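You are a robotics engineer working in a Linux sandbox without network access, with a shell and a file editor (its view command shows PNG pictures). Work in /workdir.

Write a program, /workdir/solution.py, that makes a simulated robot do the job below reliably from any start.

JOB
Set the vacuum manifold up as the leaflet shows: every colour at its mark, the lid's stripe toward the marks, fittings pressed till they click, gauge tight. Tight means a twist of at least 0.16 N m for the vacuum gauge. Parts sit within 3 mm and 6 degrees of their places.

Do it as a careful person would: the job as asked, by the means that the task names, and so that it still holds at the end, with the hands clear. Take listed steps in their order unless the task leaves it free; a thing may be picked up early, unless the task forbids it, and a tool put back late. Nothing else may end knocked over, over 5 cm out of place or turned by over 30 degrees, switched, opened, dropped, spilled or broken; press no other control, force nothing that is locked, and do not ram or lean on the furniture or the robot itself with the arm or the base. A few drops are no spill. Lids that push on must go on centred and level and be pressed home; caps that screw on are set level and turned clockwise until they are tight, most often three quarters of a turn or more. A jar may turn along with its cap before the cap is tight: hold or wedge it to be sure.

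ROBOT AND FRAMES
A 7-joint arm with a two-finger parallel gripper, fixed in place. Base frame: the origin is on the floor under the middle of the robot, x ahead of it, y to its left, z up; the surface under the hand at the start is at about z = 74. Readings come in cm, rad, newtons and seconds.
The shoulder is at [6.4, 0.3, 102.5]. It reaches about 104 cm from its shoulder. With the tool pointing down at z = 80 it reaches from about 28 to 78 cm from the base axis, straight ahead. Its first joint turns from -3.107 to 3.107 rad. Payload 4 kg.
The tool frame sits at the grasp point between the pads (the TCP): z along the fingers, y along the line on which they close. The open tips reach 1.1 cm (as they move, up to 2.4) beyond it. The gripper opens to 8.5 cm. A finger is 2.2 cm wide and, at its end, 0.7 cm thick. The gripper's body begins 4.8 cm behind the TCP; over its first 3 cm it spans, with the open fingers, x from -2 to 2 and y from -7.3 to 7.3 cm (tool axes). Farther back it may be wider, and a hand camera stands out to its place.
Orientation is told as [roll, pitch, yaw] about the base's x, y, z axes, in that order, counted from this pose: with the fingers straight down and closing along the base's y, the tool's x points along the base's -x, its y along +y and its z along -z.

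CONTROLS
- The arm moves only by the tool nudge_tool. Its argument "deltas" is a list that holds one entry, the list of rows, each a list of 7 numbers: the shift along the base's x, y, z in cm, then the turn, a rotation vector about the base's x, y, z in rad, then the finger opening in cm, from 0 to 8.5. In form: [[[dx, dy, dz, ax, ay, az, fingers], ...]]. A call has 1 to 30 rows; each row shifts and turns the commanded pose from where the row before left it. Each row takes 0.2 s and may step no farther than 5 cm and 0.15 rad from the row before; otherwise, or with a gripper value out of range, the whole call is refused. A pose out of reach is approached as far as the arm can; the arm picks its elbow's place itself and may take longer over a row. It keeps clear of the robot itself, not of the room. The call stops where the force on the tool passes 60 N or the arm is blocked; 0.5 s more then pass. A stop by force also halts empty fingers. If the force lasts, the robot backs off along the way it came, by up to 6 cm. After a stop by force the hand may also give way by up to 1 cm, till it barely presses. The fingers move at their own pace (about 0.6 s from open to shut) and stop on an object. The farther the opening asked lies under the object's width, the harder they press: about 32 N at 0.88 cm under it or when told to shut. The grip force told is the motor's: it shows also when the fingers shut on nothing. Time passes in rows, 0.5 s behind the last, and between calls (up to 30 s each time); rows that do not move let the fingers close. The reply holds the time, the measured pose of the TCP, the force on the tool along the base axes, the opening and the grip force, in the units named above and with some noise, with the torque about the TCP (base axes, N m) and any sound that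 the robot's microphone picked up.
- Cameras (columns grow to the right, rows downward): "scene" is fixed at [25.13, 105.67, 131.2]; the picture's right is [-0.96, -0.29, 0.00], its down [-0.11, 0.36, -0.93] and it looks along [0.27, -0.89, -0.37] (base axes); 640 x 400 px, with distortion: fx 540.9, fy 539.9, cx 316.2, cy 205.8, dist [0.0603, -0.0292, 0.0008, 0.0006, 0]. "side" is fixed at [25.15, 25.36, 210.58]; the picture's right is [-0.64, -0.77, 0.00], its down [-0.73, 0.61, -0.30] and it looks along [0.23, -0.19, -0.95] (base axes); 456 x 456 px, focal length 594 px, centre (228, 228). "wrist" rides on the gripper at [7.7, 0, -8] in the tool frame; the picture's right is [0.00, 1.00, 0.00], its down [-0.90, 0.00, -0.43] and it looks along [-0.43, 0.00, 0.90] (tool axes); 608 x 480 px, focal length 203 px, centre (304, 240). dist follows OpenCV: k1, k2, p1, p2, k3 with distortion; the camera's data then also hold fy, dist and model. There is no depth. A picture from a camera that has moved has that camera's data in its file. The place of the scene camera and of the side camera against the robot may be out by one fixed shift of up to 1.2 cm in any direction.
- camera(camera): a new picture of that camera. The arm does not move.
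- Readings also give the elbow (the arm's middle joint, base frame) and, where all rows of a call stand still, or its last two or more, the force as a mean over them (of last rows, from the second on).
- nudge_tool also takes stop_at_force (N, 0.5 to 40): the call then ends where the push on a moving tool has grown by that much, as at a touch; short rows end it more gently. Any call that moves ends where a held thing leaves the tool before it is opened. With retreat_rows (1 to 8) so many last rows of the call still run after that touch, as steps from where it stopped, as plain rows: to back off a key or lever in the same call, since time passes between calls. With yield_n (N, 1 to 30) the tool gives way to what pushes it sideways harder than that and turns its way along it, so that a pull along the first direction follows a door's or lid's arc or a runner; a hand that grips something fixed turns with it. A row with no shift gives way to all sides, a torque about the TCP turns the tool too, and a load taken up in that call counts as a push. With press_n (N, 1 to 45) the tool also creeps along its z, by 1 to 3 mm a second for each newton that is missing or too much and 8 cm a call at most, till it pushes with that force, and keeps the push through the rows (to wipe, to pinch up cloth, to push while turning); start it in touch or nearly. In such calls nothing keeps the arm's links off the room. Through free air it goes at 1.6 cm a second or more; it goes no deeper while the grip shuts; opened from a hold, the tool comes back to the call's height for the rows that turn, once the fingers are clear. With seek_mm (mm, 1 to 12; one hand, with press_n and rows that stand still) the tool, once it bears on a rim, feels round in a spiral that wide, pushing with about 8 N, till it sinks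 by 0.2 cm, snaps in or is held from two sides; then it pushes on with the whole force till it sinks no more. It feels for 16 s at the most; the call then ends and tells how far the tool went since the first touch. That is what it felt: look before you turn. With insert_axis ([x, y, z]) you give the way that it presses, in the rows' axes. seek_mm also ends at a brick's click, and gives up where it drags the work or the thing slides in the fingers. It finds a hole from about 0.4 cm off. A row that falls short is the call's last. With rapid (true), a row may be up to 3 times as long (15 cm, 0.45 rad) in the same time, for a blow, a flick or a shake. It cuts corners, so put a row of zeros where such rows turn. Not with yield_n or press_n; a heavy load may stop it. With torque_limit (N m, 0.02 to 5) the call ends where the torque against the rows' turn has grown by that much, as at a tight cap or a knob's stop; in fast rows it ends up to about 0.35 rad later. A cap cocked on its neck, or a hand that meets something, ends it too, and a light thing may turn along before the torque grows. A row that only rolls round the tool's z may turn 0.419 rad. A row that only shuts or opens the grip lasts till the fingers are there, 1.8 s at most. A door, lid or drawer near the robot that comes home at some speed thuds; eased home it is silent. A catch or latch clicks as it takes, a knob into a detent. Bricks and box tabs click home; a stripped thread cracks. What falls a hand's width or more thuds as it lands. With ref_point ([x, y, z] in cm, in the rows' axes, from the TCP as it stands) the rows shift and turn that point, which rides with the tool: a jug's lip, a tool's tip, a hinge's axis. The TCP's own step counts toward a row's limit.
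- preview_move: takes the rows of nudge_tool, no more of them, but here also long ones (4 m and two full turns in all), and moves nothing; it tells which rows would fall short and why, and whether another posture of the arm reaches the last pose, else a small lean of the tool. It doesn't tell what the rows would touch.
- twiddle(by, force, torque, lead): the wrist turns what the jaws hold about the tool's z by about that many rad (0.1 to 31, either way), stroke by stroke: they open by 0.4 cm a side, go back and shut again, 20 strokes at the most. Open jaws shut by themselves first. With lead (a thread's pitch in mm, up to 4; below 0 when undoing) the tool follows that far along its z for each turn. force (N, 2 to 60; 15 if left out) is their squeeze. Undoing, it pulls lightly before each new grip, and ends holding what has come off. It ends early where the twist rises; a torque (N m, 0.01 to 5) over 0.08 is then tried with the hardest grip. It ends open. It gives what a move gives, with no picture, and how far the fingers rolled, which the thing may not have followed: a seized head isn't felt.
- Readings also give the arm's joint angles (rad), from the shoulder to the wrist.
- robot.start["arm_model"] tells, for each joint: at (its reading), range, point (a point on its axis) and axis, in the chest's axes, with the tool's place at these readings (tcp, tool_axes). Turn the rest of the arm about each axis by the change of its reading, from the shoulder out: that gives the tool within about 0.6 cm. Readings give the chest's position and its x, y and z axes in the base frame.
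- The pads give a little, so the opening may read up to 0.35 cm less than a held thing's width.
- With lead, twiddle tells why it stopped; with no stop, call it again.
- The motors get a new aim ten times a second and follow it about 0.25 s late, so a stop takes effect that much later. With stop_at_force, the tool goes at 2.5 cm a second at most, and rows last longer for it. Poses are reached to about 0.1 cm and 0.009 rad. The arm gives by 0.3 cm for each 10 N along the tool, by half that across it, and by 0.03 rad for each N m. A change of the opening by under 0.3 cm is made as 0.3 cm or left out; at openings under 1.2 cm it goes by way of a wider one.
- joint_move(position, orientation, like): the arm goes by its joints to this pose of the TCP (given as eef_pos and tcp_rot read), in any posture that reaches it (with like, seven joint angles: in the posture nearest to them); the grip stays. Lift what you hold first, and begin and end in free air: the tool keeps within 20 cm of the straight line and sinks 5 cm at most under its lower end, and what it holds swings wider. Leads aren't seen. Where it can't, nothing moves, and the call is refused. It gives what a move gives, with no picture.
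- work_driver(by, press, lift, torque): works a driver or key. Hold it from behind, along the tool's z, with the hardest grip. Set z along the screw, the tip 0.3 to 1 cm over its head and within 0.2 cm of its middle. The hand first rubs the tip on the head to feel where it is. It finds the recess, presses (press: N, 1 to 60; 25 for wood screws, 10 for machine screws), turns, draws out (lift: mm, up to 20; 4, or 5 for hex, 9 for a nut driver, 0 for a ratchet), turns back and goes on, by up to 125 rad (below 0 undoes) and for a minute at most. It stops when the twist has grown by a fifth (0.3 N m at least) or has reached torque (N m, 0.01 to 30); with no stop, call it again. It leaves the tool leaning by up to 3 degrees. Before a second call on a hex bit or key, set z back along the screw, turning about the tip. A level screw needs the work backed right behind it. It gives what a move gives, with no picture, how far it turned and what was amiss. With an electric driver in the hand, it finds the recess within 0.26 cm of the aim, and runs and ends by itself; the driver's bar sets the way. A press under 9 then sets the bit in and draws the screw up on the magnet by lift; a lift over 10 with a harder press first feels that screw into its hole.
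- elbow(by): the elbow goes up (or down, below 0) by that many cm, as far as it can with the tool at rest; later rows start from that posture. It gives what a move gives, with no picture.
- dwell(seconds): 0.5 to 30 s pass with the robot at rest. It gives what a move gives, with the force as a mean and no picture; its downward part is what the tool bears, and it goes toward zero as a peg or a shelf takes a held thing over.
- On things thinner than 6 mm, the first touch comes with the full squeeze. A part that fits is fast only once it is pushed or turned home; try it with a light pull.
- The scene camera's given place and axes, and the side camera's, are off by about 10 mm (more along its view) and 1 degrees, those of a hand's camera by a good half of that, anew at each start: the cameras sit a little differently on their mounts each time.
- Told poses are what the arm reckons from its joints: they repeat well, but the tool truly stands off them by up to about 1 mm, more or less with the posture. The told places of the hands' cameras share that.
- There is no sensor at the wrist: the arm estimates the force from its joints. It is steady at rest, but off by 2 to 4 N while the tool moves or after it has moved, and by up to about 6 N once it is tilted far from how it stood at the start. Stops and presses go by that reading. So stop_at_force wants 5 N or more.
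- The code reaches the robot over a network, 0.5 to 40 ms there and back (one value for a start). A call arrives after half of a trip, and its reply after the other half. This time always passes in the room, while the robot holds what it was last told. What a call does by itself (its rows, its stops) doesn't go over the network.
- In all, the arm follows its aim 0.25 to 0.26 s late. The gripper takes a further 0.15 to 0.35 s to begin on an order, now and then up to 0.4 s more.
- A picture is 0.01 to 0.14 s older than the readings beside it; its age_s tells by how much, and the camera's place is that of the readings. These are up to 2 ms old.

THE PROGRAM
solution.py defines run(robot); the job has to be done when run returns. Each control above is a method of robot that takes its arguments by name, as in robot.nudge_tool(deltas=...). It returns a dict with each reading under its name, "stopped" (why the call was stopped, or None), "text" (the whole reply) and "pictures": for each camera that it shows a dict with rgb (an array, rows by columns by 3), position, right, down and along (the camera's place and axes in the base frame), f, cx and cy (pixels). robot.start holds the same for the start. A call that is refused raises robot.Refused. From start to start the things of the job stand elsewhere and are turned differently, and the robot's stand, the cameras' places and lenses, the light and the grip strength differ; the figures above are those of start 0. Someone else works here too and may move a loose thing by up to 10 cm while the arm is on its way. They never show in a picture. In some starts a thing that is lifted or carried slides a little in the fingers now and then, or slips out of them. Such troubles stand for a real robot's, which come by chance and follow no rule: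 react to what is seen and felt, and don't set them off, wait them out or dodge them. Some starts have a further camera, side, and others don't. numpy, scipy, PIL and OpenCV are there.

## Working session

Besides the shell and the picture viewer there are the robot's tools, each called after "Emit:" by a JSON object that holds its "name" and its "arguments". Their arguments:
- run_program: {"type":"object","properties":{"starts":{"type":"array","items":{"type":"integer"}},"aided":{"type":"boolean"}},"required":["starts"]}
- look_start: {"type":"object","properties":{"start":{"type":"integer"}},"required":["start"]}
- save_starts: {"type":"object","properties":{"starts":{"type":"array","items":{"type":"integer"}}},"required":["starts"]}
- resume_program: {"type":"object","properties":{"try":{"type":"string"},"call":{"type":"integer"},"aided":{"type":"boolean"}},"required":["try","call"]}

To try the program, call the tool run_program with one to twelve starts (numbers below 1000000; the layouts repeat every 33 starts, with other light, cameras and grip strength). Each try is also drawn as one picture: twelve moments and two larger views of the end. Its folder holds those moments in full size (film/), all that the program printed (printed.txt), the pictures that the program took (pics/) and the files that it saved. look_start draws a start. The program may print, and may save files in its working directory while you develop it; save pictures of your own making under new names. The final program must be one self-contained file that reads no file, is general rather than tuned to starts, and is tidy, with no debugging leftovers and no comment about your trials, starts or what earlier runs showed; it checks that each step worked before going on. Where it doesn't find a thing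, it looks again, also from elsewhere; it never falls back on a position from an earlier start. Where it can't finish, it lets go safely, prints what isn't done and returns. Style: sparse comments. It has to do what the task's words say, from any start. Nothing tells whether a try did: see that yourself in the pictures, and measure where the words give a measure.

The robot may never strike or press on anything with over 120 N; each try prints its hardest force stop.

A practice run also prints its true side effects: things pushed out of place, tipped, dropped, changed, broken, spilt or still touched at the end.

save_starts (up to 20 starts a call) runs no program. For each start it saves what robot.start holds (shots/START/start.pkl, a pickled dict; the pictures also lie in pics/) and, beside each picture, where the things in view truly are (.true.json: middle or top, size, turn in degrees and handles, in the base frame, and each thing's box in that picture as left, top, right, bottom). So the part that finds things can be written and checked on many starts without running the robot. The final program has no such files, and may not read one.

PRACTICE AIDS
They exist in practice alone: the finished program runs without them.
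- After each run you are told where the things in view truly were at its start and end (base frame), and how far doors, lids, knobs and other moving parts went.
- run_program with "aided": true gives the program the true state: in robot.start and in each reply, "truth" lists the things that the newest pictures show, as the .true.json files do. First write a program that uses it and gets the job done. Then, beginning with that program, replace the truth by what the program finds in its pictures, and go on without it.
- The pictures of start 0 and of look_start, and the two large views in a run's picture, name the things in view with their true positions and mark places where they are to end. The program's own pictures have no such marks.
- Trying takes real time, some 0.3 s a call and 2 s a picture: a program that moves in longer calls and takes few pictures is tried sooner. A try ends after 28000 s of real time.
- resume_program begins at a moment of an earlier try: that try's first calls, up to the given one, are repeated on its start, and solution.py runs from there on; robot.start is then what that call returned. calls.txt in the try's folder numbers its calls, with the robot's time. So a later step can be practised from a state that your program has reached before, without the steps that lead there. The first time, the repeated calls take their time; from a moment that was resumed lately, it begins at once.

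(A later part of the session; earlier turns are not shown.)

```bash
cd /workdir; cat src/g_job.py
```

```text
# ---------------------------------------------------------------- the job

HOME = Pose((50, 0, 103), aimed(0, 0.25, 0))
TRIES = 6


class Setback(Exception):
    """A step went wrong and has to be begun again."""


class Hand:
    """Looking, taking and carrying."""

    def __init__(self, robot):
        self.robot, self.arm, self.lens, self.scene = robot, Arm(robot), Lens(), Scene()
        self.held, self.hold, self.width, self.contact, self.lifted, self.slid = None, None, 0.0, 0.0, 0.0, None
        self.rounds, self.doubted, self.idle = 0, np.zeros(3), np.zeros(3)

    def look(self):
        view = View(self.robot.camera(camera="wrist")["pictures"]["wrist"], self.arm.opening, self.lens)
        self.lens.offsets.append(view.tool.twist_to(self.arm.pose))
        view.tool = view.tool.moved(np.median(self.lens.offsets, 0))
        return view

    def clearance(self, *openings, thing=None, hold=None):
        """A function that tells how far the hand, and a thing held in it, keep from everything else."""
        obstacles = self.scene.obstacles(thing)
        load = hold(thing.hull()) if hold else None
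        return lambda pose: min([obstacles.hand_gap(pose, o) for o in openings] + ([obstacles.gap(pose(load))] if hold else []))

    def move(self, *poses, **options):
        if not self.arm.move(*poses, **options):
            raise Setback(self.arm.stopped)

    def set_fingers(self, opening):
        """Opens or closes the empty fingers, after rising till they have room for it."""
        arm = self.arm
        if abs(opening - arm.opening) > 0.15:
            gap = self.clearance(*np.linspace(arm.opening, opening, 4))
            self.rise(arm.aim.p[2] + next((h for h in range(12) if gap(arm.aim + h * Z) > 0.7), 12))
            arm.stay(1, grip=opening)

    def go(self, goal, easy=False):
        """Moves to a pose by a clear way, if there is one."""
        gap = self.clearance(self.arm.opening, thing=self.held, hold=self.hold)
        if reachable(goal) and gap(goal) > 0.9:
            for way, q in plans(self.arm.q, self.arm.aim, goal, gap):
                if not easy or abs(q[4]) < 1.5 and abs(q[2]) < 0.9:
                    self.move(*way)
                    return True
        return False

    def rise(self, height=100.0):
        for shift in (Z * (height - self.arm.aim.p[2]), Z * 0.6 * (height - self.arm.aim.p[2]) - 5 * X, 4 * Z, Z):
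            if self.arm.aim.p[2] < height and track(self.arm.q, [self.arm.aim + shift]) is not None:
                self.move(self.arm.aim + shift)

    def rest(self):
        """Takes up the posture from which the table is reached best."""
        self.rise()
        self.go(Pose(HOME.p, self.arm.aim.R)) or self.go(HOME)
        q = postures(HOME, np.zeros(1))[0]
        if not self.arm.jump(HOME, q[np.abs(q[:, 4]).argmin()]):
            raise Setback("no way to the rest pose")
        self.arm.stay(2, grip=OPEN)

    def peer(self, points, eyes, costs):
        """Takes a picture of the points from the cheapest camera place that can be reached."""
        if not self.held:
            self.set_fingers(OPEN)
        outward = heading(points.mean(0) - SHOULDER)
        turns = np.array([self.arm.aim.R] + [aimed(outward + deg(spin), deg(lean), outward) for lean in (0, 15, 30, 45) for spin in range(-150, 151, 30)])
        rays = np.einsum("rji,epj->erpi", turns @ self.lens.mount.R, points[None] - eyes[:, None])
        u, v = np.moveaxis(rays[..., :2] / np.maximum(rays[..., 2:], 0.1), -1, 0)
        hidden = (np.abs(u) > 1.3) | (v < -1.05) | (v > 0.12)
        for solid in self.held.opaque(self.hold) if self.held else ():
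            hidden |= solid.hides(self.lens.mount(rays), self.lens.mount.p)
        places = eyes[:, None] - turns @ self.lens.mount.p
        reach = np.linalg.norm(places - HAND * turns[:, :, 2] - SHOULDER, axis=2)
        cost = np.add.outer(costs, [0.25 * np.linalg.norm(rotvec(R @ self.arm.aim.R.T)) + 0.4 * (1 + R[2, 2]) for R in turns])
        cost += 4 * hidden.mean(2) + 0.3 * np.hypot(u.mean(2), v.mean(2) + 0.35) + 99 * (np.abs(reach - 49) > 22)
        for _ in range(2):
            gap = self.clearance(self.width, thing=self.held, hold=self.hold) if self.held else self.clearance(OPEN, 5.0, 1.0)
            tries = 0
            for e, r in zip(*np.unravel_index(np.argsort(cost, None)[:400], cost.shape)):
                pose = Pose(places[e, r], turns[r])
                if tries < 12 and cost[e, r] < 90 and gap(pose) > 1.0:
                    tries += 1
                    if self.go(pose, easy=not self.held):
                        return self.look()
            if not self.held:
                self.rest()
        raise Setback("no place to look from")

    def look_at(self, thing, others=()):
        """A close picture of a thing, from another side than the other views."""
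        points = thing.pose(thing.hull())
        points = points[::len(points) // 24 + 1]
        standing = bool(thing.keys) and thing.upright
        winged = thing in self.scene.stopcocks and thing.seat.holds(thing, thing.pose)
        distance, tilt = (9.5, 22) if winged else (12.5, 32 if standing else 18) if thing.keys else (19, 22)
        blockers = [b for b in self.scene.blockers(thing) if b.distance(thing.centre) < 14]
        eyes, costs = [], []
        for slope, azimuth in product((10, 20, 30, 42), range(0, 360, 30)):
            ray = level(deg(azimuth)) * np.sin(deg(slope)) + Z * np.cos(deg(slope))
            hidden = np.any([b.hides(points, thing.centre + ray * distance) for b in blockers] + [np.zeros(len(points))], 0).mean()
            apart = min([np.linalg.norm(np.cross(ray, unit(v.eye.p - thing.centre))) for v in others], default=1)
            behind = winged * (1 - np.cos(deg(azimuth) - thing.pose.yaw))
            for stretch in (1, 1.25, 1.6):
                eyes.append(thing.centre + ray * distance * stretch)
                costs.append(3 * hidden + abs(slope - tilt) / 40 + 1.5 * (stretch - 1) + 4 * max(0, 0.6 - apart) + behind)
        return self.peer(points, np.array(eyes), np.array(costs))

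    def look_down(self, point, height, size):
        """A picture of a square of the table, from about above it."""
        shifts = lattice([-8, -4, 0], [-3, 0, 3], [0, 3, 7]).reshape(-1, 3)
        return self.peer(point + corners((-size, -size, 0), (size, size, 0)), point + height * Z + shifts, np.linalg.norm(shifts, axis=1) / 6)

    def area(self, centre=None, size=0):
        if centre is not None:
            return centre[0] - size, centre[0] + size, centre[1] - size, centre[1] + size
        x, y, _ = self.scene.tank.pose.p
        return x - 32, x + 30, y - 62, y + 62

    def scan(self):
        """Pictures of the whole working area; each round takes them from other places."""
        x, y, _ = self.scene.tank.pose.p + 5 * level(2.4 * self.rounds) * (self.rounds > 0)
        self.rounds += 1
        return [self.look_down(np.array((x + dx, y + dy, TABLE)), 29, 12) for dx, dy in ((-6, 40), (-4, 19), (-12, 0), (-4, -22), (0, -44))]

    def scan_tray(self):
        tray = self.scene.parts_tray.pose
        side = 1 if self.rounds % 2 else -1
        spots = [(-4, 6 * side), (4, -6 * side), (4, 6 * side), (12, 7 * side), (12, -5 * side)] + [(20, 6), (20, -6), (9, 14), (9, -14)] * (self.rounds > 1)
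        return [self.look_down(tray((x, y, 1)), 19.5, 7) for x, y in spots] if tray else []

    def survey(self):
        scene = self.scene
        self.look_first()
        marks = scene.tank.pose((0, MARK_Y, MARK_Z))
        views = self.views
        scene.ground = Ground(views)
        scene.search([scene.leaflet], views, self.area())
        for spin, lean, toward, back in ((110, 5, 0, (7, 0, 14.5)), (60, 30, 90, (4, 0, 16.5)), (-60, 30, -90, (4, 0, 16.5)), (-120, 10, 0, (7, 0, 14.5))):
            R = aimed(deg(spin), deg(lean), deg(toward))
            if self.go(Pose(marks - R @ back, R)):
                views.append(self.look())
        scene.tank.pose = calibrate(self.lens, scene.tank.pose, views)
        near = list(views)
        views += self.scan()
        scene.ground = Ground(views)
        scene.search([t for t in scene.things[1:] if not t.keys or t in scene.tubes], views, self.area())
        R = aimed(0, deg(5), 0)
        if any(self.go(Pose(marks - R @ (8, 0, height), R)) for height in range(5, 14)):
            views.append(self.look())
            scene.tank.pose = calibrate(self.lens, scene.tank.pose, near + views[-1:])
        views += self.scan_tray()
        scene.search(scene.things[1:], views, self.area(), keen=0.08)

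    def look_first(self):
        View(self.robot.start["pictures"]["wrist"], self.arm.opening, self.lens)
        self.rest()
        self.views = []
        for shift in ((0, 0, 0), (4, -14, -2), (4, 14, -2), (-6, 0, 3)):
            if self.go(HOME + shift):
                self.views.append(self.look())
                self.scene.tank.pose = find_tank(self.views)
                if self.scene.tank.pose:
                    return
        raise Setback("the tank is not to be seen")

    def confirm(self, thing, views):
        """Fits a thing and its neighbours to new views; looks round it for those that are not where they were."""
        scene, centre = self.scene, thing.centre
        lost = []
        for other in sorted((t for t in scene.things[2:] if t.pose and (t is thing or not t.done)), key=lambda t: bool(t.keys)):
            if other is thing or other.keys and np.linalg.norm(other.centre - centre) < 8 or not other.keys and other.solids(other.pose)[0].distance(centre) < 6:
                result = scene.refit(other, views, reaches=(8, 5, 3, 2, 1.5))
                log("  refit", other.name, "%.2f %d" % (result.score, result.count), result.pose(other.pivot) - other.centre)  #DBG
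                seated = other is thing and thing.keys and thing.seat.holds(thing, result.pose)
                if merit(result) > other.least + (-0.05 if seated else 0.08) and (other is thing or result.count > 120):
                    other.pose, other.merit = result.pose, merit(result)
                elif other is thing or result.count > 200 and merit(result) < other.least - 0.1:
                    lost.append(other)
        unknown = [t for t in scene.things[2:] if t.keys and (not t.pose or t in lost or thing in lost and t.colour == thing.colour and not t.done
                                                              and np.linalg.norm(t.centre - centre) < 8)]
        wanted = [t for t in lost if not t.keys] + unknown
        missing = scene.search(wanted, views, self.area(centre, 12)) if wanted else []
        log("  searched", [t.name for t in wanted], "missing", [t.name for t in missing]) if wanted else 0  #DBG
        if thing in missing:
            thing.pose = None
        return bool(thing.pose) and np.linalg.norm(thing.centre - centre) < 2

    def find(self, thing):
        """Makes sure where a thing is now. Gives the close views that show it."""
        scene = self.scene
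        for _ in range(4):
            if thing.pose:
                views = [self.look_at(thing)]
                views.append(self.look_at(thing, views))
                if self.confirm(thing, views):
                    return views
            if not thing.pose:
                views = self.scan() + (self.scan_tray() if thing.keys else [])
                self.follow_tank(views)
                scene.search([t for t in scene.things[2:] if not t.pose or not t.done], views, self.area(), keen=0.14)
        raise Setback("not found")

    def follow_tank(self, views):
        """Sees whether the tank has been moved, and if so takes its new place. Tells whether the views show it."""
        scene = self.scene
        result = fit_flat(MARKS, scene.tank.pose, views, reaches=(8, 5, 3, 2), blockers=scene.blockers(scene.tank, self.held) + self.load())
        pose = result.pose if merit(result) > 0.35 else find_tank(views)
        log("  tank %.2f" % merit(result), pose and pose.p - scene.tank.pose.p)  #DBG
        if pose and np.abs(pose.twist_to(scene.tank.pose) * (1, 1, 1, 0, 0, 10)).max() > 0.4:
            scene.place(scene.tank, pose)
        return bool(pose)

    def load(self):
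        return self.held.opaque(self.arm.pose * self.hold) if self.held else []

    def check_tank(self):
        """Looks at the marks, to be sure where the tank stands."""
        tank = self.scene.tank
        for height in (19, 27, 33):
            eyes = lattice([-6, 0, 6], [-8, -11, -14], [height, height + 3]).reshape(-1, 3)
            if self.follow_tank([self.peer(tank.pose([mark.centre for mark in MARKS]), tank.pose(eyes), np.abs(eyes[:, 1]) / 20)]):
                return
        raise Setback("the tank is not to be seen")

    def takes(self, thing, grips, without=()):
        """The grips that are clear and in reach, each with its opening, the best first."""
        obstacles, out = self.scene.obstacles(thing, *without), []
        for grip in grips:
            tool = thing.pose * grip.pose
            if 26 < np.linalg.norm(wrist(tool)) < 72.0:
                options = []
                for slack in (0.35, 0.7, 1.1, 1.8):
                    opening = min(grip.width + slack, OPEN)
                    gap = min(obstacles.hand_gap(tool, opening, 0.8), obstacles.hand_gap(tool, grip.width, 0.8) if slack < 0.4 else 1)
                    if gap < 0.18 or min(obstacles.hand_gap(tool + h * Z, opening, 0.2) for h in (0.7, 1.5, 2.5, 3.5)) < 0.18:
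                        break
                    options.append((grip.cost + 3 * max(0, 0.32 - gap) + 1.2 * max(0, 0.9 - slack) + 0.1 * abs(slack - 1.1), opening))
                if options:
                    out.append((*min(options), grip))
        return [(grip, opening) for _, opening, grip in sorted(out, key=lambda o: o[0])]

    def puts(self, thing, grip, width, target, least=0.1):
        """The tool poses that set a gripped thing at the target and can let go there, the best first."""
        obstacles, out = self.scene.obstacles(thing), []
        for pose in target.poses:
            tool = pose * grip
            q = [postures(end, np.zeros(1))[0] for end in (tool, tool + target.above * Z)]
            if len(q[0]) and len(q[1]) and tool.R[2, 2] < 0.05:
                gaps = [min(obstacles.hand_gap(tool + h * Z, width, 1.0), obstacles.hand_gap(tool + h * Z, width + 0.4, 1.0) + 0.15) for h in {0, target.spare}]
                ease = min(room(q[0]).max(), room(q[1]).max(), 0.5)
                if max(gaps) > least and ease > 0.1:
                    out.append((-5 * min(*gaps, 0.6) - 2 * ease + 0.3 * (1 - tool.R[:2, 2] @ unit(tool.p - SHOULDER)[:2]), tool))
        return [tool for _, tool in sorted(out, key=lambda o: o[0])]

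    def lift_height(self, thing, tool, gap):
        return next((h for h in np.arange(3.0, 14) if gap(tool + h * Z) > 0.9), 14.0)

    def choose(self, thing, grips, target, tries=24):
        """A grip, its opening and the way to it, such that the thing can then be carried to the target."""
        seen = []
        for grip, opening in self.takes(thing, grips):
            tool = thing.pose * grip.pose
            if any(np.linalg.norm(rotvec(tool.R @ other.R.T)) < 0.1 and np.linalg.norm(tool.p - other.p) < 1 for other in seen):
                continue
            ends = reachable(tool) and self.puts(thing, grip.pose, grip.width, target)
            if not ends:
                continue
            seen.append(tool)
            if len(seen) > tries:
                break
            laden = self.clearance(grip.width, thing=thing, hold=grip.pose.inv())
            lifted = tool + self.lift_height(thing, tool, laden) * Z
            for way, q in plans(self.arm.q, self.arm.aim, tool + 3.5 * Z, self.clearance(opening), [tool, lifted]):
                for end in ends[:8]:
                    if any(plans(q, lifted, end + target.above * Z, laden, [end])):
                        log("  grip", "cost %.2f" % grip.cost, "open %.2f" % opening, "lean %.0f" % np.degrees(between(tool.R[:, 2], -Z)), grip.pose.p, "axis", grip.pose.R[2], "tried", len(seen))  #DBG
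                        return grip, opening, way
        return None

    def take(self, thing, views, grip, opening, way):
        """Takes a thing after a last look at it."""
        arm, before = self.arm, thing.pose
        self.set_fingers(opening)
        self.move(*way)
        arm.stay(2)
        view = self.look()
        alone, result = (self.scene.refit(thing, v) for v in ([view], views + [view, view]))
        log("  last look %.2f %d, all %.2f" % (alone.score, alone.count, result.score), result.pose(thing.pivot) - thing.centre)  #DBG
        if alone.count < 30 or alone.score > (0.1 if thing.keys else 0.6 * thing.least) and np.linalg.norm(alone.pose(thing.pivot) - thing.centre) < 0.8:
            thing.pose = result.pose
        elif np.linalg.norm(self.doubted - thing.centre) > 0.4:
            self.doubted = thing.centre
            raise Setback("it has been moved")
        change = align(before.R[:, 2], thing.pose.R[:, 2]) if thing.keys else thing.pose.R @ before.R.T
        tool = Pose(thing.centre, change) * Pose(-before(thing.pivot)) * before * grip.pose
        tool += max(0, 0.25 - self.scene.obstacles(thing).hand_gap(tool, grip.width, 0.5)) * Z
        self.move(arm.exact(tool + 1.2 * Z), step=1.2)
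        arm.move(arm.exact(tool), step=0.3, stop_at_force=9)
        log("  at grip", arm.pose.p - tool.p, arm.force, arm.stopped)  #DBG
        if arm.pose.p[2] > tool.p[2] + 0.25:
            raise Setback("the fingers met something")
        self.shut(thing, grip.width)
        self.contact = grip.contact

    def shut(self, thing, width):
        arm = self.arm
        arm.clicked = thing.fast
        arm.stay(1, grip=0)
        log("  shut %.2f of %.2f" % (arm.opening, width), arm.reply["gripper_force"], arm.force, arm.stopped)  #DBG
        if abs(arm.opening - width + 0.1) > 0.4:
            raise Setback("the grip is not right")
        hold = arm.pose.inv() * thing.pose
        pinch = hold.inv()((0, 0, finger_tip(width) - 0.7))
        k = np.abs(hold.R[1]).argmax()
        if thing.keys and k != 2:
            pinch, change = Z * pinch[2], align(hold.R[:, 2], hold.R[:, 2] * (1, 0, 1))
        else:
            pinch[k], change = thing.length / 2 * (k == 2), align(hold.R[:, k], Y * np.sign(hold.R[1, k]))
        self.held, self.width = thing, width
        self.hold = Pose(hold(pinch) * (1, 0, 1), change) * Pose(-hold(pinch)) * hold

    def check_hold(self, view):
        """Refines where the held thing sits in the fingers; it may have slid."""
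        thing, own = self.held, copy(view)
        if self.arm.opening < self.width - 0.5 or self.arm.opening < 0.1:
            raise Setback("it has slipped out")
        own.tool = Pose()
        pinch, hold = Z * (finger_tip(self.width) - 0.7), self.hold

        sight = unit((pinch - self.lens.mount.p) * (1, 0, 1))
        axes = np.c_[np.cross(Y, sight), Y, sight]

        def place(x):
            return Pose(pinch + axes @ x[:3], turn(x[3:6])) * Pose(-pinch) * hold * flat((0, 0, 0), x[6])

        spin = thing.spin if thing.keys else 1e-4
        rock = 0.04 if thing in self.scene.columns and hold.R[2, 2] < -0.98 else 0.012
        firm = fit(thing.model, place, [0.08, 0.1, 0.04, rock, rock, 0.01, spin], [own], (5, 3, 2, 1.5))
        slid = fit(thing.model, place, [0.4, 0.1, 0.25, rock + 0.01, 0.12, 0.02, spin], [own], (14, 9, 6, 4, 2.5, 1.5))
        log("  hold firm %.2f %d" % (firm.score, firm.count), firm.x, "slid %.2f" % slid.score, slid.x)  #DBG
        self.hold = (slid if slid.score > 1.15 * firm.score + 0.03 + 0.2 * abs(slid.x[2] * bool(thing.keys)) else firm).pose

    def lift(self):
        """Lifts the held thing clear, and sees that it still sits well in the fingers."""
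        arm, before = self.arm, self.hold
        self.lifted = self.lift_height(self.held, arm.aim, self.clearance(self.width, thing=self.held, hold=self.hold))
        self.idle = arm.force
        self.move(arm.aim + 1 * Z, step=0.4, stop_at_force=9)
        self.move(arm.aim + (self.lifted - 1) * Z, step=2)
        self.check_hold(self.look())
        pinch = Z * (finger_tip(self.width) - 0.7)
        slide = np.linalg.norm(self.hold(before.inv()(pinch)) - pinch)
        if slide > max(0.3, self.contact - 0.7) and self.slid is not self.held:
            self.slid = self.held
            raise Setback("it slides in the fingers")

    def carry(self, target):
        """Brings the held thing over the target."""
        arm, thing = self.arm, self.held
        gap = self.clearance(self.width, thing=thing, hold=self.hold)
        for end in self.puts(thing, self.hold.inv(), self.width, target, -0.2):
            for way, _ in plans(arm.q, arm.aim, end + target.above * Z, gap, [end]):
                self.move(*way, step=3, swing=0.12)
                return end
        raise Setback("no way to carry it")

    def let_go(self):
        """Opens the fingers as far as there is room, and draws them back."""
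        arm, thing = self.arm, self.held
        thing.pose, self.held, self.hold = arm.pose * self.hold, None, None
        others = self.scene.obstacles(thing)
        opening = max([self.width + 0.3] + [o for o in self.width + np.array([0.5, 0.7, 1.0, 1.4]) if o <= OPEN and others.hand_gap(arm.pose, o) > 0.3])
        arm.stay(1, grip=opening)
        arm.stay(2)
        gap = self.clearance(opening)
        steps = [[arm.aim + d * h for h in np.arange(0.7, 12, 0.7)] for d in (Z, -arm.aim.R[:, 2], unit(Z - arm.aim.R[:, 2]))]
        steps = [s[:next((k for k in range(3, len(s)) if gap(s[k]) > 1.3), len(s)) + 1] for s in steps]
        way = max(steps, key=lambda s: min(gap(pose) for pose in s) - 9 * (track(arm.q, s[-1:]) is None))
        self.move(way[1], step=0.5)
        self.move(way[-1], step=1.5)
        arm.aim = arm.pose
```

```bash
cd /workdir; cat src/h_steps.py
```

```text
class Job(Hand):
    """The leaflet's steps."""

    def sight(self, seat, view):
        """Refines the place of a seat's parent from a picture taken just over it. Tells whether it is still about there."""
        scene, there = self.scene, True
        for thing in [t for t in (scene.parts_tray, scene.tank, scene.rack, scene.lid, *scene.stopcocks) if seat.parent.rides_on(t)]:
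            blockers = scene.blockers(thing, self.held, scene.tank) + self.load()
            result = fit_flat(thing.model, thing.pose, [view], shift=0.15, spin=0.015, reaches=(6, 4, 2.5, 1.5), blockers=blockers)
            if result.count > 40 and result.score < 1.3 * thing.sure and not thing.keys:
                wider = fit_flat(thing.model, thing.pose, [view], shift=0.6, spin=0.04, reaches=(16, 10, 6, 4, 2.5, 1.5), blockers=blockers)
                result = wider if wider.score > 1.3 * result.score else result
            log("  sight", thing.name, "%.2f %d" % (result.score, result.count), result.x[[0, 1, 5]] * (1, 1, 57.3) if result.count else 0)  #DBG
            if result.count > 40:
                there = result.score > thing.sure or bool(thing.keys) and there
                if result.score > thing.sure:
                    scene.place(thing, result.pose)
        return there

    def hover(self, seat, gap):
        """Sets the held thing upright just over its seat, by pictures of both."""
        arm = self.arm
        for _ in range(3):
            view = self.look()
            self.check_hold(view)
            if not self.sight(seat, view):
                self.rise(arm.aim.p[2] + 3)
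                self.check_tank()
                self.carry(seat.target())
                view = self.look()
                if not self.sight(seat, view):
                    raise Setback("its place is not to be seen")
            now = arm.pose * self.hold
            if len(seat.yaws) < 3:
                want = min(seat.target().poses, key=lambda pose: abs(wrap(pose.yaw - now.yaw)))
            else:
                want = Pose(seat.pose.p, align(now.R[:, 2], Z) @ now.R)
            want += (seat.depth + gap) * Z
            error = now.twist_to(want)
            log("  hover error", error)  #DBG
            self.move(arm.exact(want * self.hold.inv()), step=0.5, swing=0.05)
            if np.linalg.norm(error[:2]) < 0.2 and np.linalg.norm(error[3:]) < 0.04:
                break
        self.move(arm.exact(want * self.hold.inv()), step=0.5)

    def offset(self, seat):
        """The held thing's distance beside its seat, and its height over it."""
        off = (self.arm.pose * self.hold).p - seat.pose.p
        return np.hypot(*off[:2]), off[2]

    def where(self, seat):  #DBG
        now = self.arm.pose * self.hold  #DBG
        return "%s tilt %s F %s" % ((now.p - seat.pose.p) @ seat.pose.R, (now.R[:2, 2] * 57.3).round(1), self.arm.force)  #DBG

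    def push(self, force, rows=2, **options):
        """Presses straight down, giving way to the side load that the last press built up."""
        arm = self.arm
        aside = 0.015 * (arm.force - self.idle) * (1, 1, 0) * (arm.force[2] - self.idle[2] > 6)
        if arm.send([arm.aim + aside] * rows, press_n=float(force), insert_axis=[0, 0, -1], **options):
            arm.aim = arm.pose + -(arm.force - self.idle) * (0.015, 0.015, 0.06)
        log("  push", force, options, {k: v for k, v in arm.reply.items() if k not in KNOWN})  #DBG

    def probe(self, seat):
        """Taps round the expected place of a narrow hole till the held thing's tip drops in. Tells whether it has."""
        arm, over, rim = self.arm, self.arm.pose + (self.arm.pose * self.hold).twist_to(seat.pose)[:3] * (1, 1, 0), 0.0
        spots = lattice(*[np.arange(-0.36, 0.37, 0.04)] * 2, [0]).reshape(-1, 3)
        chance = np.exp(-(spots ** 2).sum(1) / 0.05) * (np.linalg.norm(spots, axis=1) < 0.38)
        caught = np.linalg.norm(spots[:, None] - spots, axis=2) < 0.11
        for tap in range(14):
            if tap:
                goal = over + spots[(caught @ chance).argmax()]
                self.move(arm.aim + 0.4 * Z, arm.exact(goal), step=0.4)
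                self.move(arm.exact(goal))
            arm.move(arm.aim + -(self.offset(seat)[1] + 0.1) * Z, step=0.12, stop_at_force=5)
            log("  tap", self.where(seat), bool(arm.stopped))  #DBG
            if self.offset(seat)[1] < max(rim, LUER) - 0.42:
                return True
            rim = self.offset(seat)[1] if tap == 0 else min(rim, self.offset(seat)[1])
            touch = ((arm.pose * self.hold).p - seat.pose.p) * (1, 1, 0)
            chance *= 1 - 0.9 * np.exp(-(np.linalg.norm(spots - touch, axis=1) / 0.11) ** 4)
        return False

    def lower(self, seat, attempt):
        """Lowers the held thing into a wide opening, and feels for it if it bears on the rim. Tells whether it is in."""
        arm, deep = self.arm, seat.depth > 2
        arm.move(arm.aim + -(0.45 + min(seat.depth + 0.05, 1.6)) * Z, step=0.2 if deep else 0.15, stop_at_force=6)
        log("  lowered", self.where(seat), bool(arm.stopped))  #DBG
        if self.offset(seat)[1] > seat.depth - 0.35 or deep and arm.stopped:
            self.push(6, seek_mm=(2 if self.held.keys else 3) + 0.5 * attempt)
            log("  sought", self.where(seat))  #DBG
        aside, height = self.offset(seat)
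        if height > max(seat.depth - 0.35, 0.2) or aside > (0.9 if seat.parent is self.scene.parts_tray else 0.45):
            return False
        if deep and height > 0.3:
            arm.move(arm.aim + -(height - 0.4) * Z, step=0.4, stop_at_force=8)
            arm.move(arm.aim + -(self.offset(seat)[1] + 0.3) * Z, step=0.15, stop_at_force=6)
            log("  down", self.where(seat), bool(arm.stopped))  #DBG
        return self.offset(seat)[1] < max(0.6, seat.spare + 0.1)

    def insert(self, seat):
        arm, narrow = self.arm, seat.depth == LUER
        for attempt in range(2 if narrow else 4):
            self.hover(seat, 0.45)
            self.idle = arm.force
            log("  over", self.where(seat))  #DBG
            if self.probe(seat) if narrow else self.lower(seat, attempt):
                return
            self.move(arm.aim + (seat.depth + 0.8 - self.offset(seat)[1]) * Z, step=0.4)
        raise Setback("it does not go in")

    def bring(self, thing, views, seat):
        """Sets a thing into a seat, if there is a grip for that. A plug or column held from above is pressed home at once."""
        scene = self.scene
        choice = self.choose(thing, thing.grips(), seat.target())
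        if not choice:
            return False
        self.take(thing, views, *choice)
        self.lift()
        if thing is scene.lid:
            self.check_tank()
        self.carry(seat.target())
        self.insert(seat)
        if thing is scene.lid:
            self.press(seat, (12,))
        elif seat.depth == LUER and thing not in scene.stopcocks and self.hold.R[2, 2] < -0.95:
            thing.fast = self.press(seat)
        self.let_go()
        return True

    def holes(self, thing, shunned=None):
        """Free holes of the tray in which a column can stand, the roomiest first."""
        tray = self.scene.parts_tray
        loose = self.scene.obstacles(thing, tray)
        seats = [Seat(tray, (x, y, 1.4), top - 1.4, spare=1.3) for x, _, top in BARS[1:] for y in BAR_HOLES if tray.pose]
        loose.floor, space = -99, {seat: 0.0 for seat in seats}
        for seat in seats:
            space[seat] = loose.gap(seat.pose(np.outer(np.arange(seat.depth, 8), Z)), 5)
            if shunned:
                space[seat] *= min(1, np.linalg.norm(seat.pose.p - shunned.centre) / 16) ** 2
        return sorted((s for s in seats if space[s] > 1.6), key=lambda s: 0.02 * np.linalg.norm(s.pose.p[:2]) - space[s])[:3]

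    def goals(self, thing):
        """Where a thing goes next: a lying column is first stood up in the tray, to be taken from above."""
        return self.holes(thing) if thing in self.scene.columns and not thing.upright else [thing.seat]

    def rests(self, thing):
        """Poses in which a thing can lie on a bare part of the table, well in reach."""
        scene = self.scene
        obstacles = scene.obstacles(thing)
        size = max(thing.length / 2, 2) if thing.keys else 10
        spots = scene.ground.bare[(scene.ground.bare[:, :2] % 2 == 0).all(1)]
        spots = spots[np.abs(np.linalg.norm(spots[:, :2], axis=1) - 52) < 16]
        space = np.array([min(obstacles.solids and min(s.distance(p + 0.5 * Z) for s in obstacles.solids), scene.ground.margin(p) - 1, size + 5) for p in spots])
        poses = []
        for spot in spots[np.argsort(-space + 0.03 * np.linalg.norm(spots - thing.centre, axis=1))[:1 if thing.keys else 12]]:
            for yaw in deg(np.arange(0, 360, 15)):
                if thing.keys:
                    side = heading(thing.pose.R[2]) if not thing.upright else 0
                    pose = Pose(spot + (thing.radius + 0.1) * Z, turn(Z * yaw) @ turn(-Y * PI / 2) @ turn(-Z * side)) * Pose(-np.array(thing.pivot))
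                else:
                    pose = flat(spot, yaw)
                points = pose(thing.hull())
                if Obstacles(obstacles.solids, 0).gap(points) > 1.2 and scene.ground.margin(points).min() > 1:
                    poses.append(pose)
        return poses

    def shift(self, thing, views):
        """Lays a thing where it can be taken well, if there is a grip for that."""
        before, poses = thing.pose, []
        for pose in self.rests(thing) if self.takes(thing, thing.spare_grips()) else ():
            thing.pose = pose
            goals = [seat.target() for seat in self.goals(thing)[:1] if seat.ready]
            for grip, _ in self.takes(thing, sorted(thing.grips(), key=lambda g: g.cost)[:24])[:4]:
                if reachable(pose * grip.pose) and all(self.puts(thing, grip.pose, grip.width, goal) for goal in goals):
                    poses.append(pose)
                    break
        thing.pose = before
        choice = self.choose(thing, thing.spare_grips(), Target(poses))
        if not choice:
            return False
        self.take(thing, views, *choice)
        self.lift()
        self.set_down(self.carry(Target(poses)))
        return True

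    def set_down(self, end):
        arm = self.arm
        self.idle = arm.force
        if arm.move(arm.exact(end + 1 * Z), step=0.5, stop_at_force=7):
            arm.move(arm.exact(end + -0.1 * Z), step=0.2, stop_at_force=6)
        if arm.pose.p[2] > end.p[2] + 0.6:
            self.push(6, seek_mm=3)
            arm.move(Pose(np.r_[arm.pose.p[:2], end.p[2]], arm.aim.R), step=0.3, stop_at_force=6)
        self.let_go()

    def take_from_above(self, thing, views, turned=0.0):
        """Grips a seated thing along its axis, such that the wrist can then turn it by an angle."""
        spin = Pose(thing.pose.p, turn(Z * turned)) * Pose(-thing.pose.p)
        others = self.scene.obstacles(thing)
        options = self.takes(thing, thing.top_grips())
        options.sort(key=lambda o: abs(wrap(heading((thing.pose * o[0].pose).R[:, 0]) + turned / 2 - heading(thing.centre - SHOULDER))))
        for grip, opening in options:
            tool = thing.pose * grip.pose
            half = Pose(tool.p, turn(Z * turned / 2) @ tool.R)
            if others.hand_gap(spin * tool, grip.width + 0.45) > 0.15:
                for way, _ in plans(self.arm.q, self.arm.aim, tool + 3.5 * Z, self.clearance(opening), [tool, half, spin * tool]):
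                    self.take(thing, views, grip, opening, way)
                    self.idle = self.arm.force
                    return
        raise Setback("no grip from above")

    def tighten(self):
        """Screws the held gauge in. Tells whether it has become tight."""
        arm = self.arm
        for _ in range(6):
            arm.read(self.robot.twiddle(by=12.0, force=15, torque=0.22, lead=1.0))
            log("  twiddle", arm.pose.p, arm.stopped, arm.reply["fingers rolled"])  #DBG
            if "torque asked" in arm.reply["text"]:
                return True
        return False

    def press(self, seat, forces=(15, 24, 30, 36, 44)):
        """Presses the held thing ever harder till it clicks, then eases off. Tells whether it clicked."""
        start = self.offset(seat)[1]
        for force in forces:
            if not self.arm.clicked and self.offset(seat)[1] > start - 0.9:
                self.push(force, 7)
                log("  pressed", force, self.where(seat))  #DBG
        self.push(max(self.idle[2], 0) + 3, 8)
        log("  eased", self.where(seat))  #DBG
        return self.arm.clicked

    def wing_error(self, pose):
        """The turn that would make a stopcock's wing point toward the marks."""
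        return wrap(self.scene.tank.pose.yaw - PI / 2 - pose.yaw)

    def turn_wing(self):
        arm = self.arm
        for _ in range(3):
            angle = self.wing_error(arm.pose * self.hold)
            log("  turn %.1f" % np.degrees(angle))  #DBG
            if abs(angle) < 0.02:
                break
            axis = (arm.pose * self.hold).p
            self.move(*[Pose(axis, turn(Z * angle * t)) * Pose(-axis) * arm.aim for t in (0.5, 1)], swing=0.1)
            self.check_hold(self.look())

    def fasten(self, thing, views):
        """Takes a seated thing from above, and screws it tight or turns it right and presses it home."""
        stopcock = thing in self.scene.stopcocks
        self.take_from_above(thing, views, self.wing_error(thing.pose) * stopcock)
        if stopcock:
            self.turn_wing()
        fast = self.tighten() if thing is self.scene.gauge else self.press(thing.seat)
        self.let_go()
        thing.fast = fast and (thing is self.scene.gauge or self.arm.clicked)

    def advance(self, thing):
        """Looks at a thing and does what it needs next."""
        scene, seat = self.scene, thing.seat
        views = self.find(thing)
        log("  at", thing.pose.p, thing.pose.R[:, 2], "yaw %.1f" % np.degrees(thing.pose.yaw), "merit %.2f" % thing.merit, "seat", seat.pose.p)  #DBG
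        if not seat.holds(thing, thing.pose):
            thing.fast = False
            if not (any(self.bring(thing, views, goal) for goal in self.goals(thing)) or self.shift(thing, views) or self.make_room(thing)):
                raise Setback("no grip")
        elif thing.keys and thing not in scene.tubes and not thing.fast or thing in scene.stopcocks and abs(self.wing_error(thing.pose)) > 0.07:
            self.fasten(thing, views)
        else:
            if thing is scene.rack and np.cos(thing.pose.yaw - scene.tank.pose.yaw) < 0:
                thing.pose = thing.pose * flat((0, 0, 0), PI)
            if thing in scene.stopcocks:
                thing.pose = flat(seat.pose.p - 0.05 * Z, thing.pose.yaw)
            thing.done = True

    def hindrances(self, thing):
        """The fewest loose things that stand in the way of taking a thing."""
        loose = [t for t in self.scene.things if t.keys and t.pose and not t.done and t is not thing]
        alone = {t: Obstacles(t.solids(t.pose), -99) for t in loose if np.linalg.norm(t.centre - thing.centre) < 18}
        options = []
        for grip, _ in self.takes(thing, thing.spare_grips(), loose):
            tools = [thing.pose * grip.pose + h * Z for h in (0, 1.5, 3.5)]
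            if reachable(tools[0]):
                options.append([t for t in alone if min(alone[t].hand_gap(tool, min(grip.width + 0.4, OPEN), 0.3) for tool in tools) < 0.25])
        options.sort(key=len)
        return list(dict.fromkeys(t for option in options for t in option))

    def make_room(self, thing):
        """Moves one loose thing out of the way of another."""
        queue = self.hindrances(thing)
        log("  hindered by", [t.name for t in queue])  #DBG
        for other in queue:
            standing = other in self.scene.columns and other.upright
            if standing or self.takes(other, other.spare_grips()):
                views = self.find(other)
                if any(self.bring(other, views, hole) for hole in self.holes(other, thing)) if standing else self.shift(other, views):
                    return True
            queue += [t for t in self.hindrances(other) if t not in queue and t is not thing]
        return False

    def easiest(self, things):
        known = sorted((t for t in things if t.pose), key=lambda t: (not t.seat.holds(t, t.pose), not t.upright))
        tests = (lambda t: t.upright or self.takes(t, t.grips()), lambda t: self.takes(t, t.spare_grips()))
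        return next((t for test in tests for t in known if test(t)), (known + things)[0])

    def work(self, things):
        """Installs the things of one step, the easiest first. Tells whether all are in."""
        trouble = Counter()
        while True:
            todo = [t for t in things if not t.done and t.seat.ready and trouble[t] < TRIES]
            if not todo:
                return all(t.done for t in things)
            least = min(trouble[t] for t in todo)
            thing = self.easiest([t for t in todo if trouble[t] < least + 1])
            trouble[thing] += 0.2
            try:
                log(thing.name, "trouble %.1f" % trouble[thing])  #DBG
                self.advance(thing)
                mark(self, thing.name + " True") if thing.done else 0  #DBG
            except Setback as setback:
                log("  SETBACK", setback)  #DBG
                trouble[thing] += 2 if not thing.pose else 1
                self.recover()

    def put_back(self):
        """Returns the held thing to where it was taken, or else sets it down where it is."""
        arm = self.arm
        try:
            home = self.held.pose * self.hold.inv()
            if np.linalg.norm((home.p - arm.pose.p)[:2]) > 1:
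                self.rise(arm.aim.p[2] + 3)
                home = self.carry(Target([self.held.pose], self.lifted))
            self.set_down(home)
        except Setback:
            if self.held and arm.opening > max(self.width - 0.5, 0.1):
                lowest = (arm.pose * self.hold)(self.held.hull())[:, 2].min()
                arm.move(arm.pose + (TABLE - lowest) * Z, step=0.4, stop_at_force=6)
                self.let_go()

    def recover(self):
        """Frees the hand after a setback."""
        arm = self.arm
        if self.held and arm.opening > max(self.width - 0.5, 0.1):
            self.put_back()
        if self.held:
            self.held.pose = None
        self.held, self.hold = None, None
        arm.stay(1, grip=max(arm.grip, arm.opening + 0.6))
        self.rise(min(arm.pose.p[2] + 7, 100))
```

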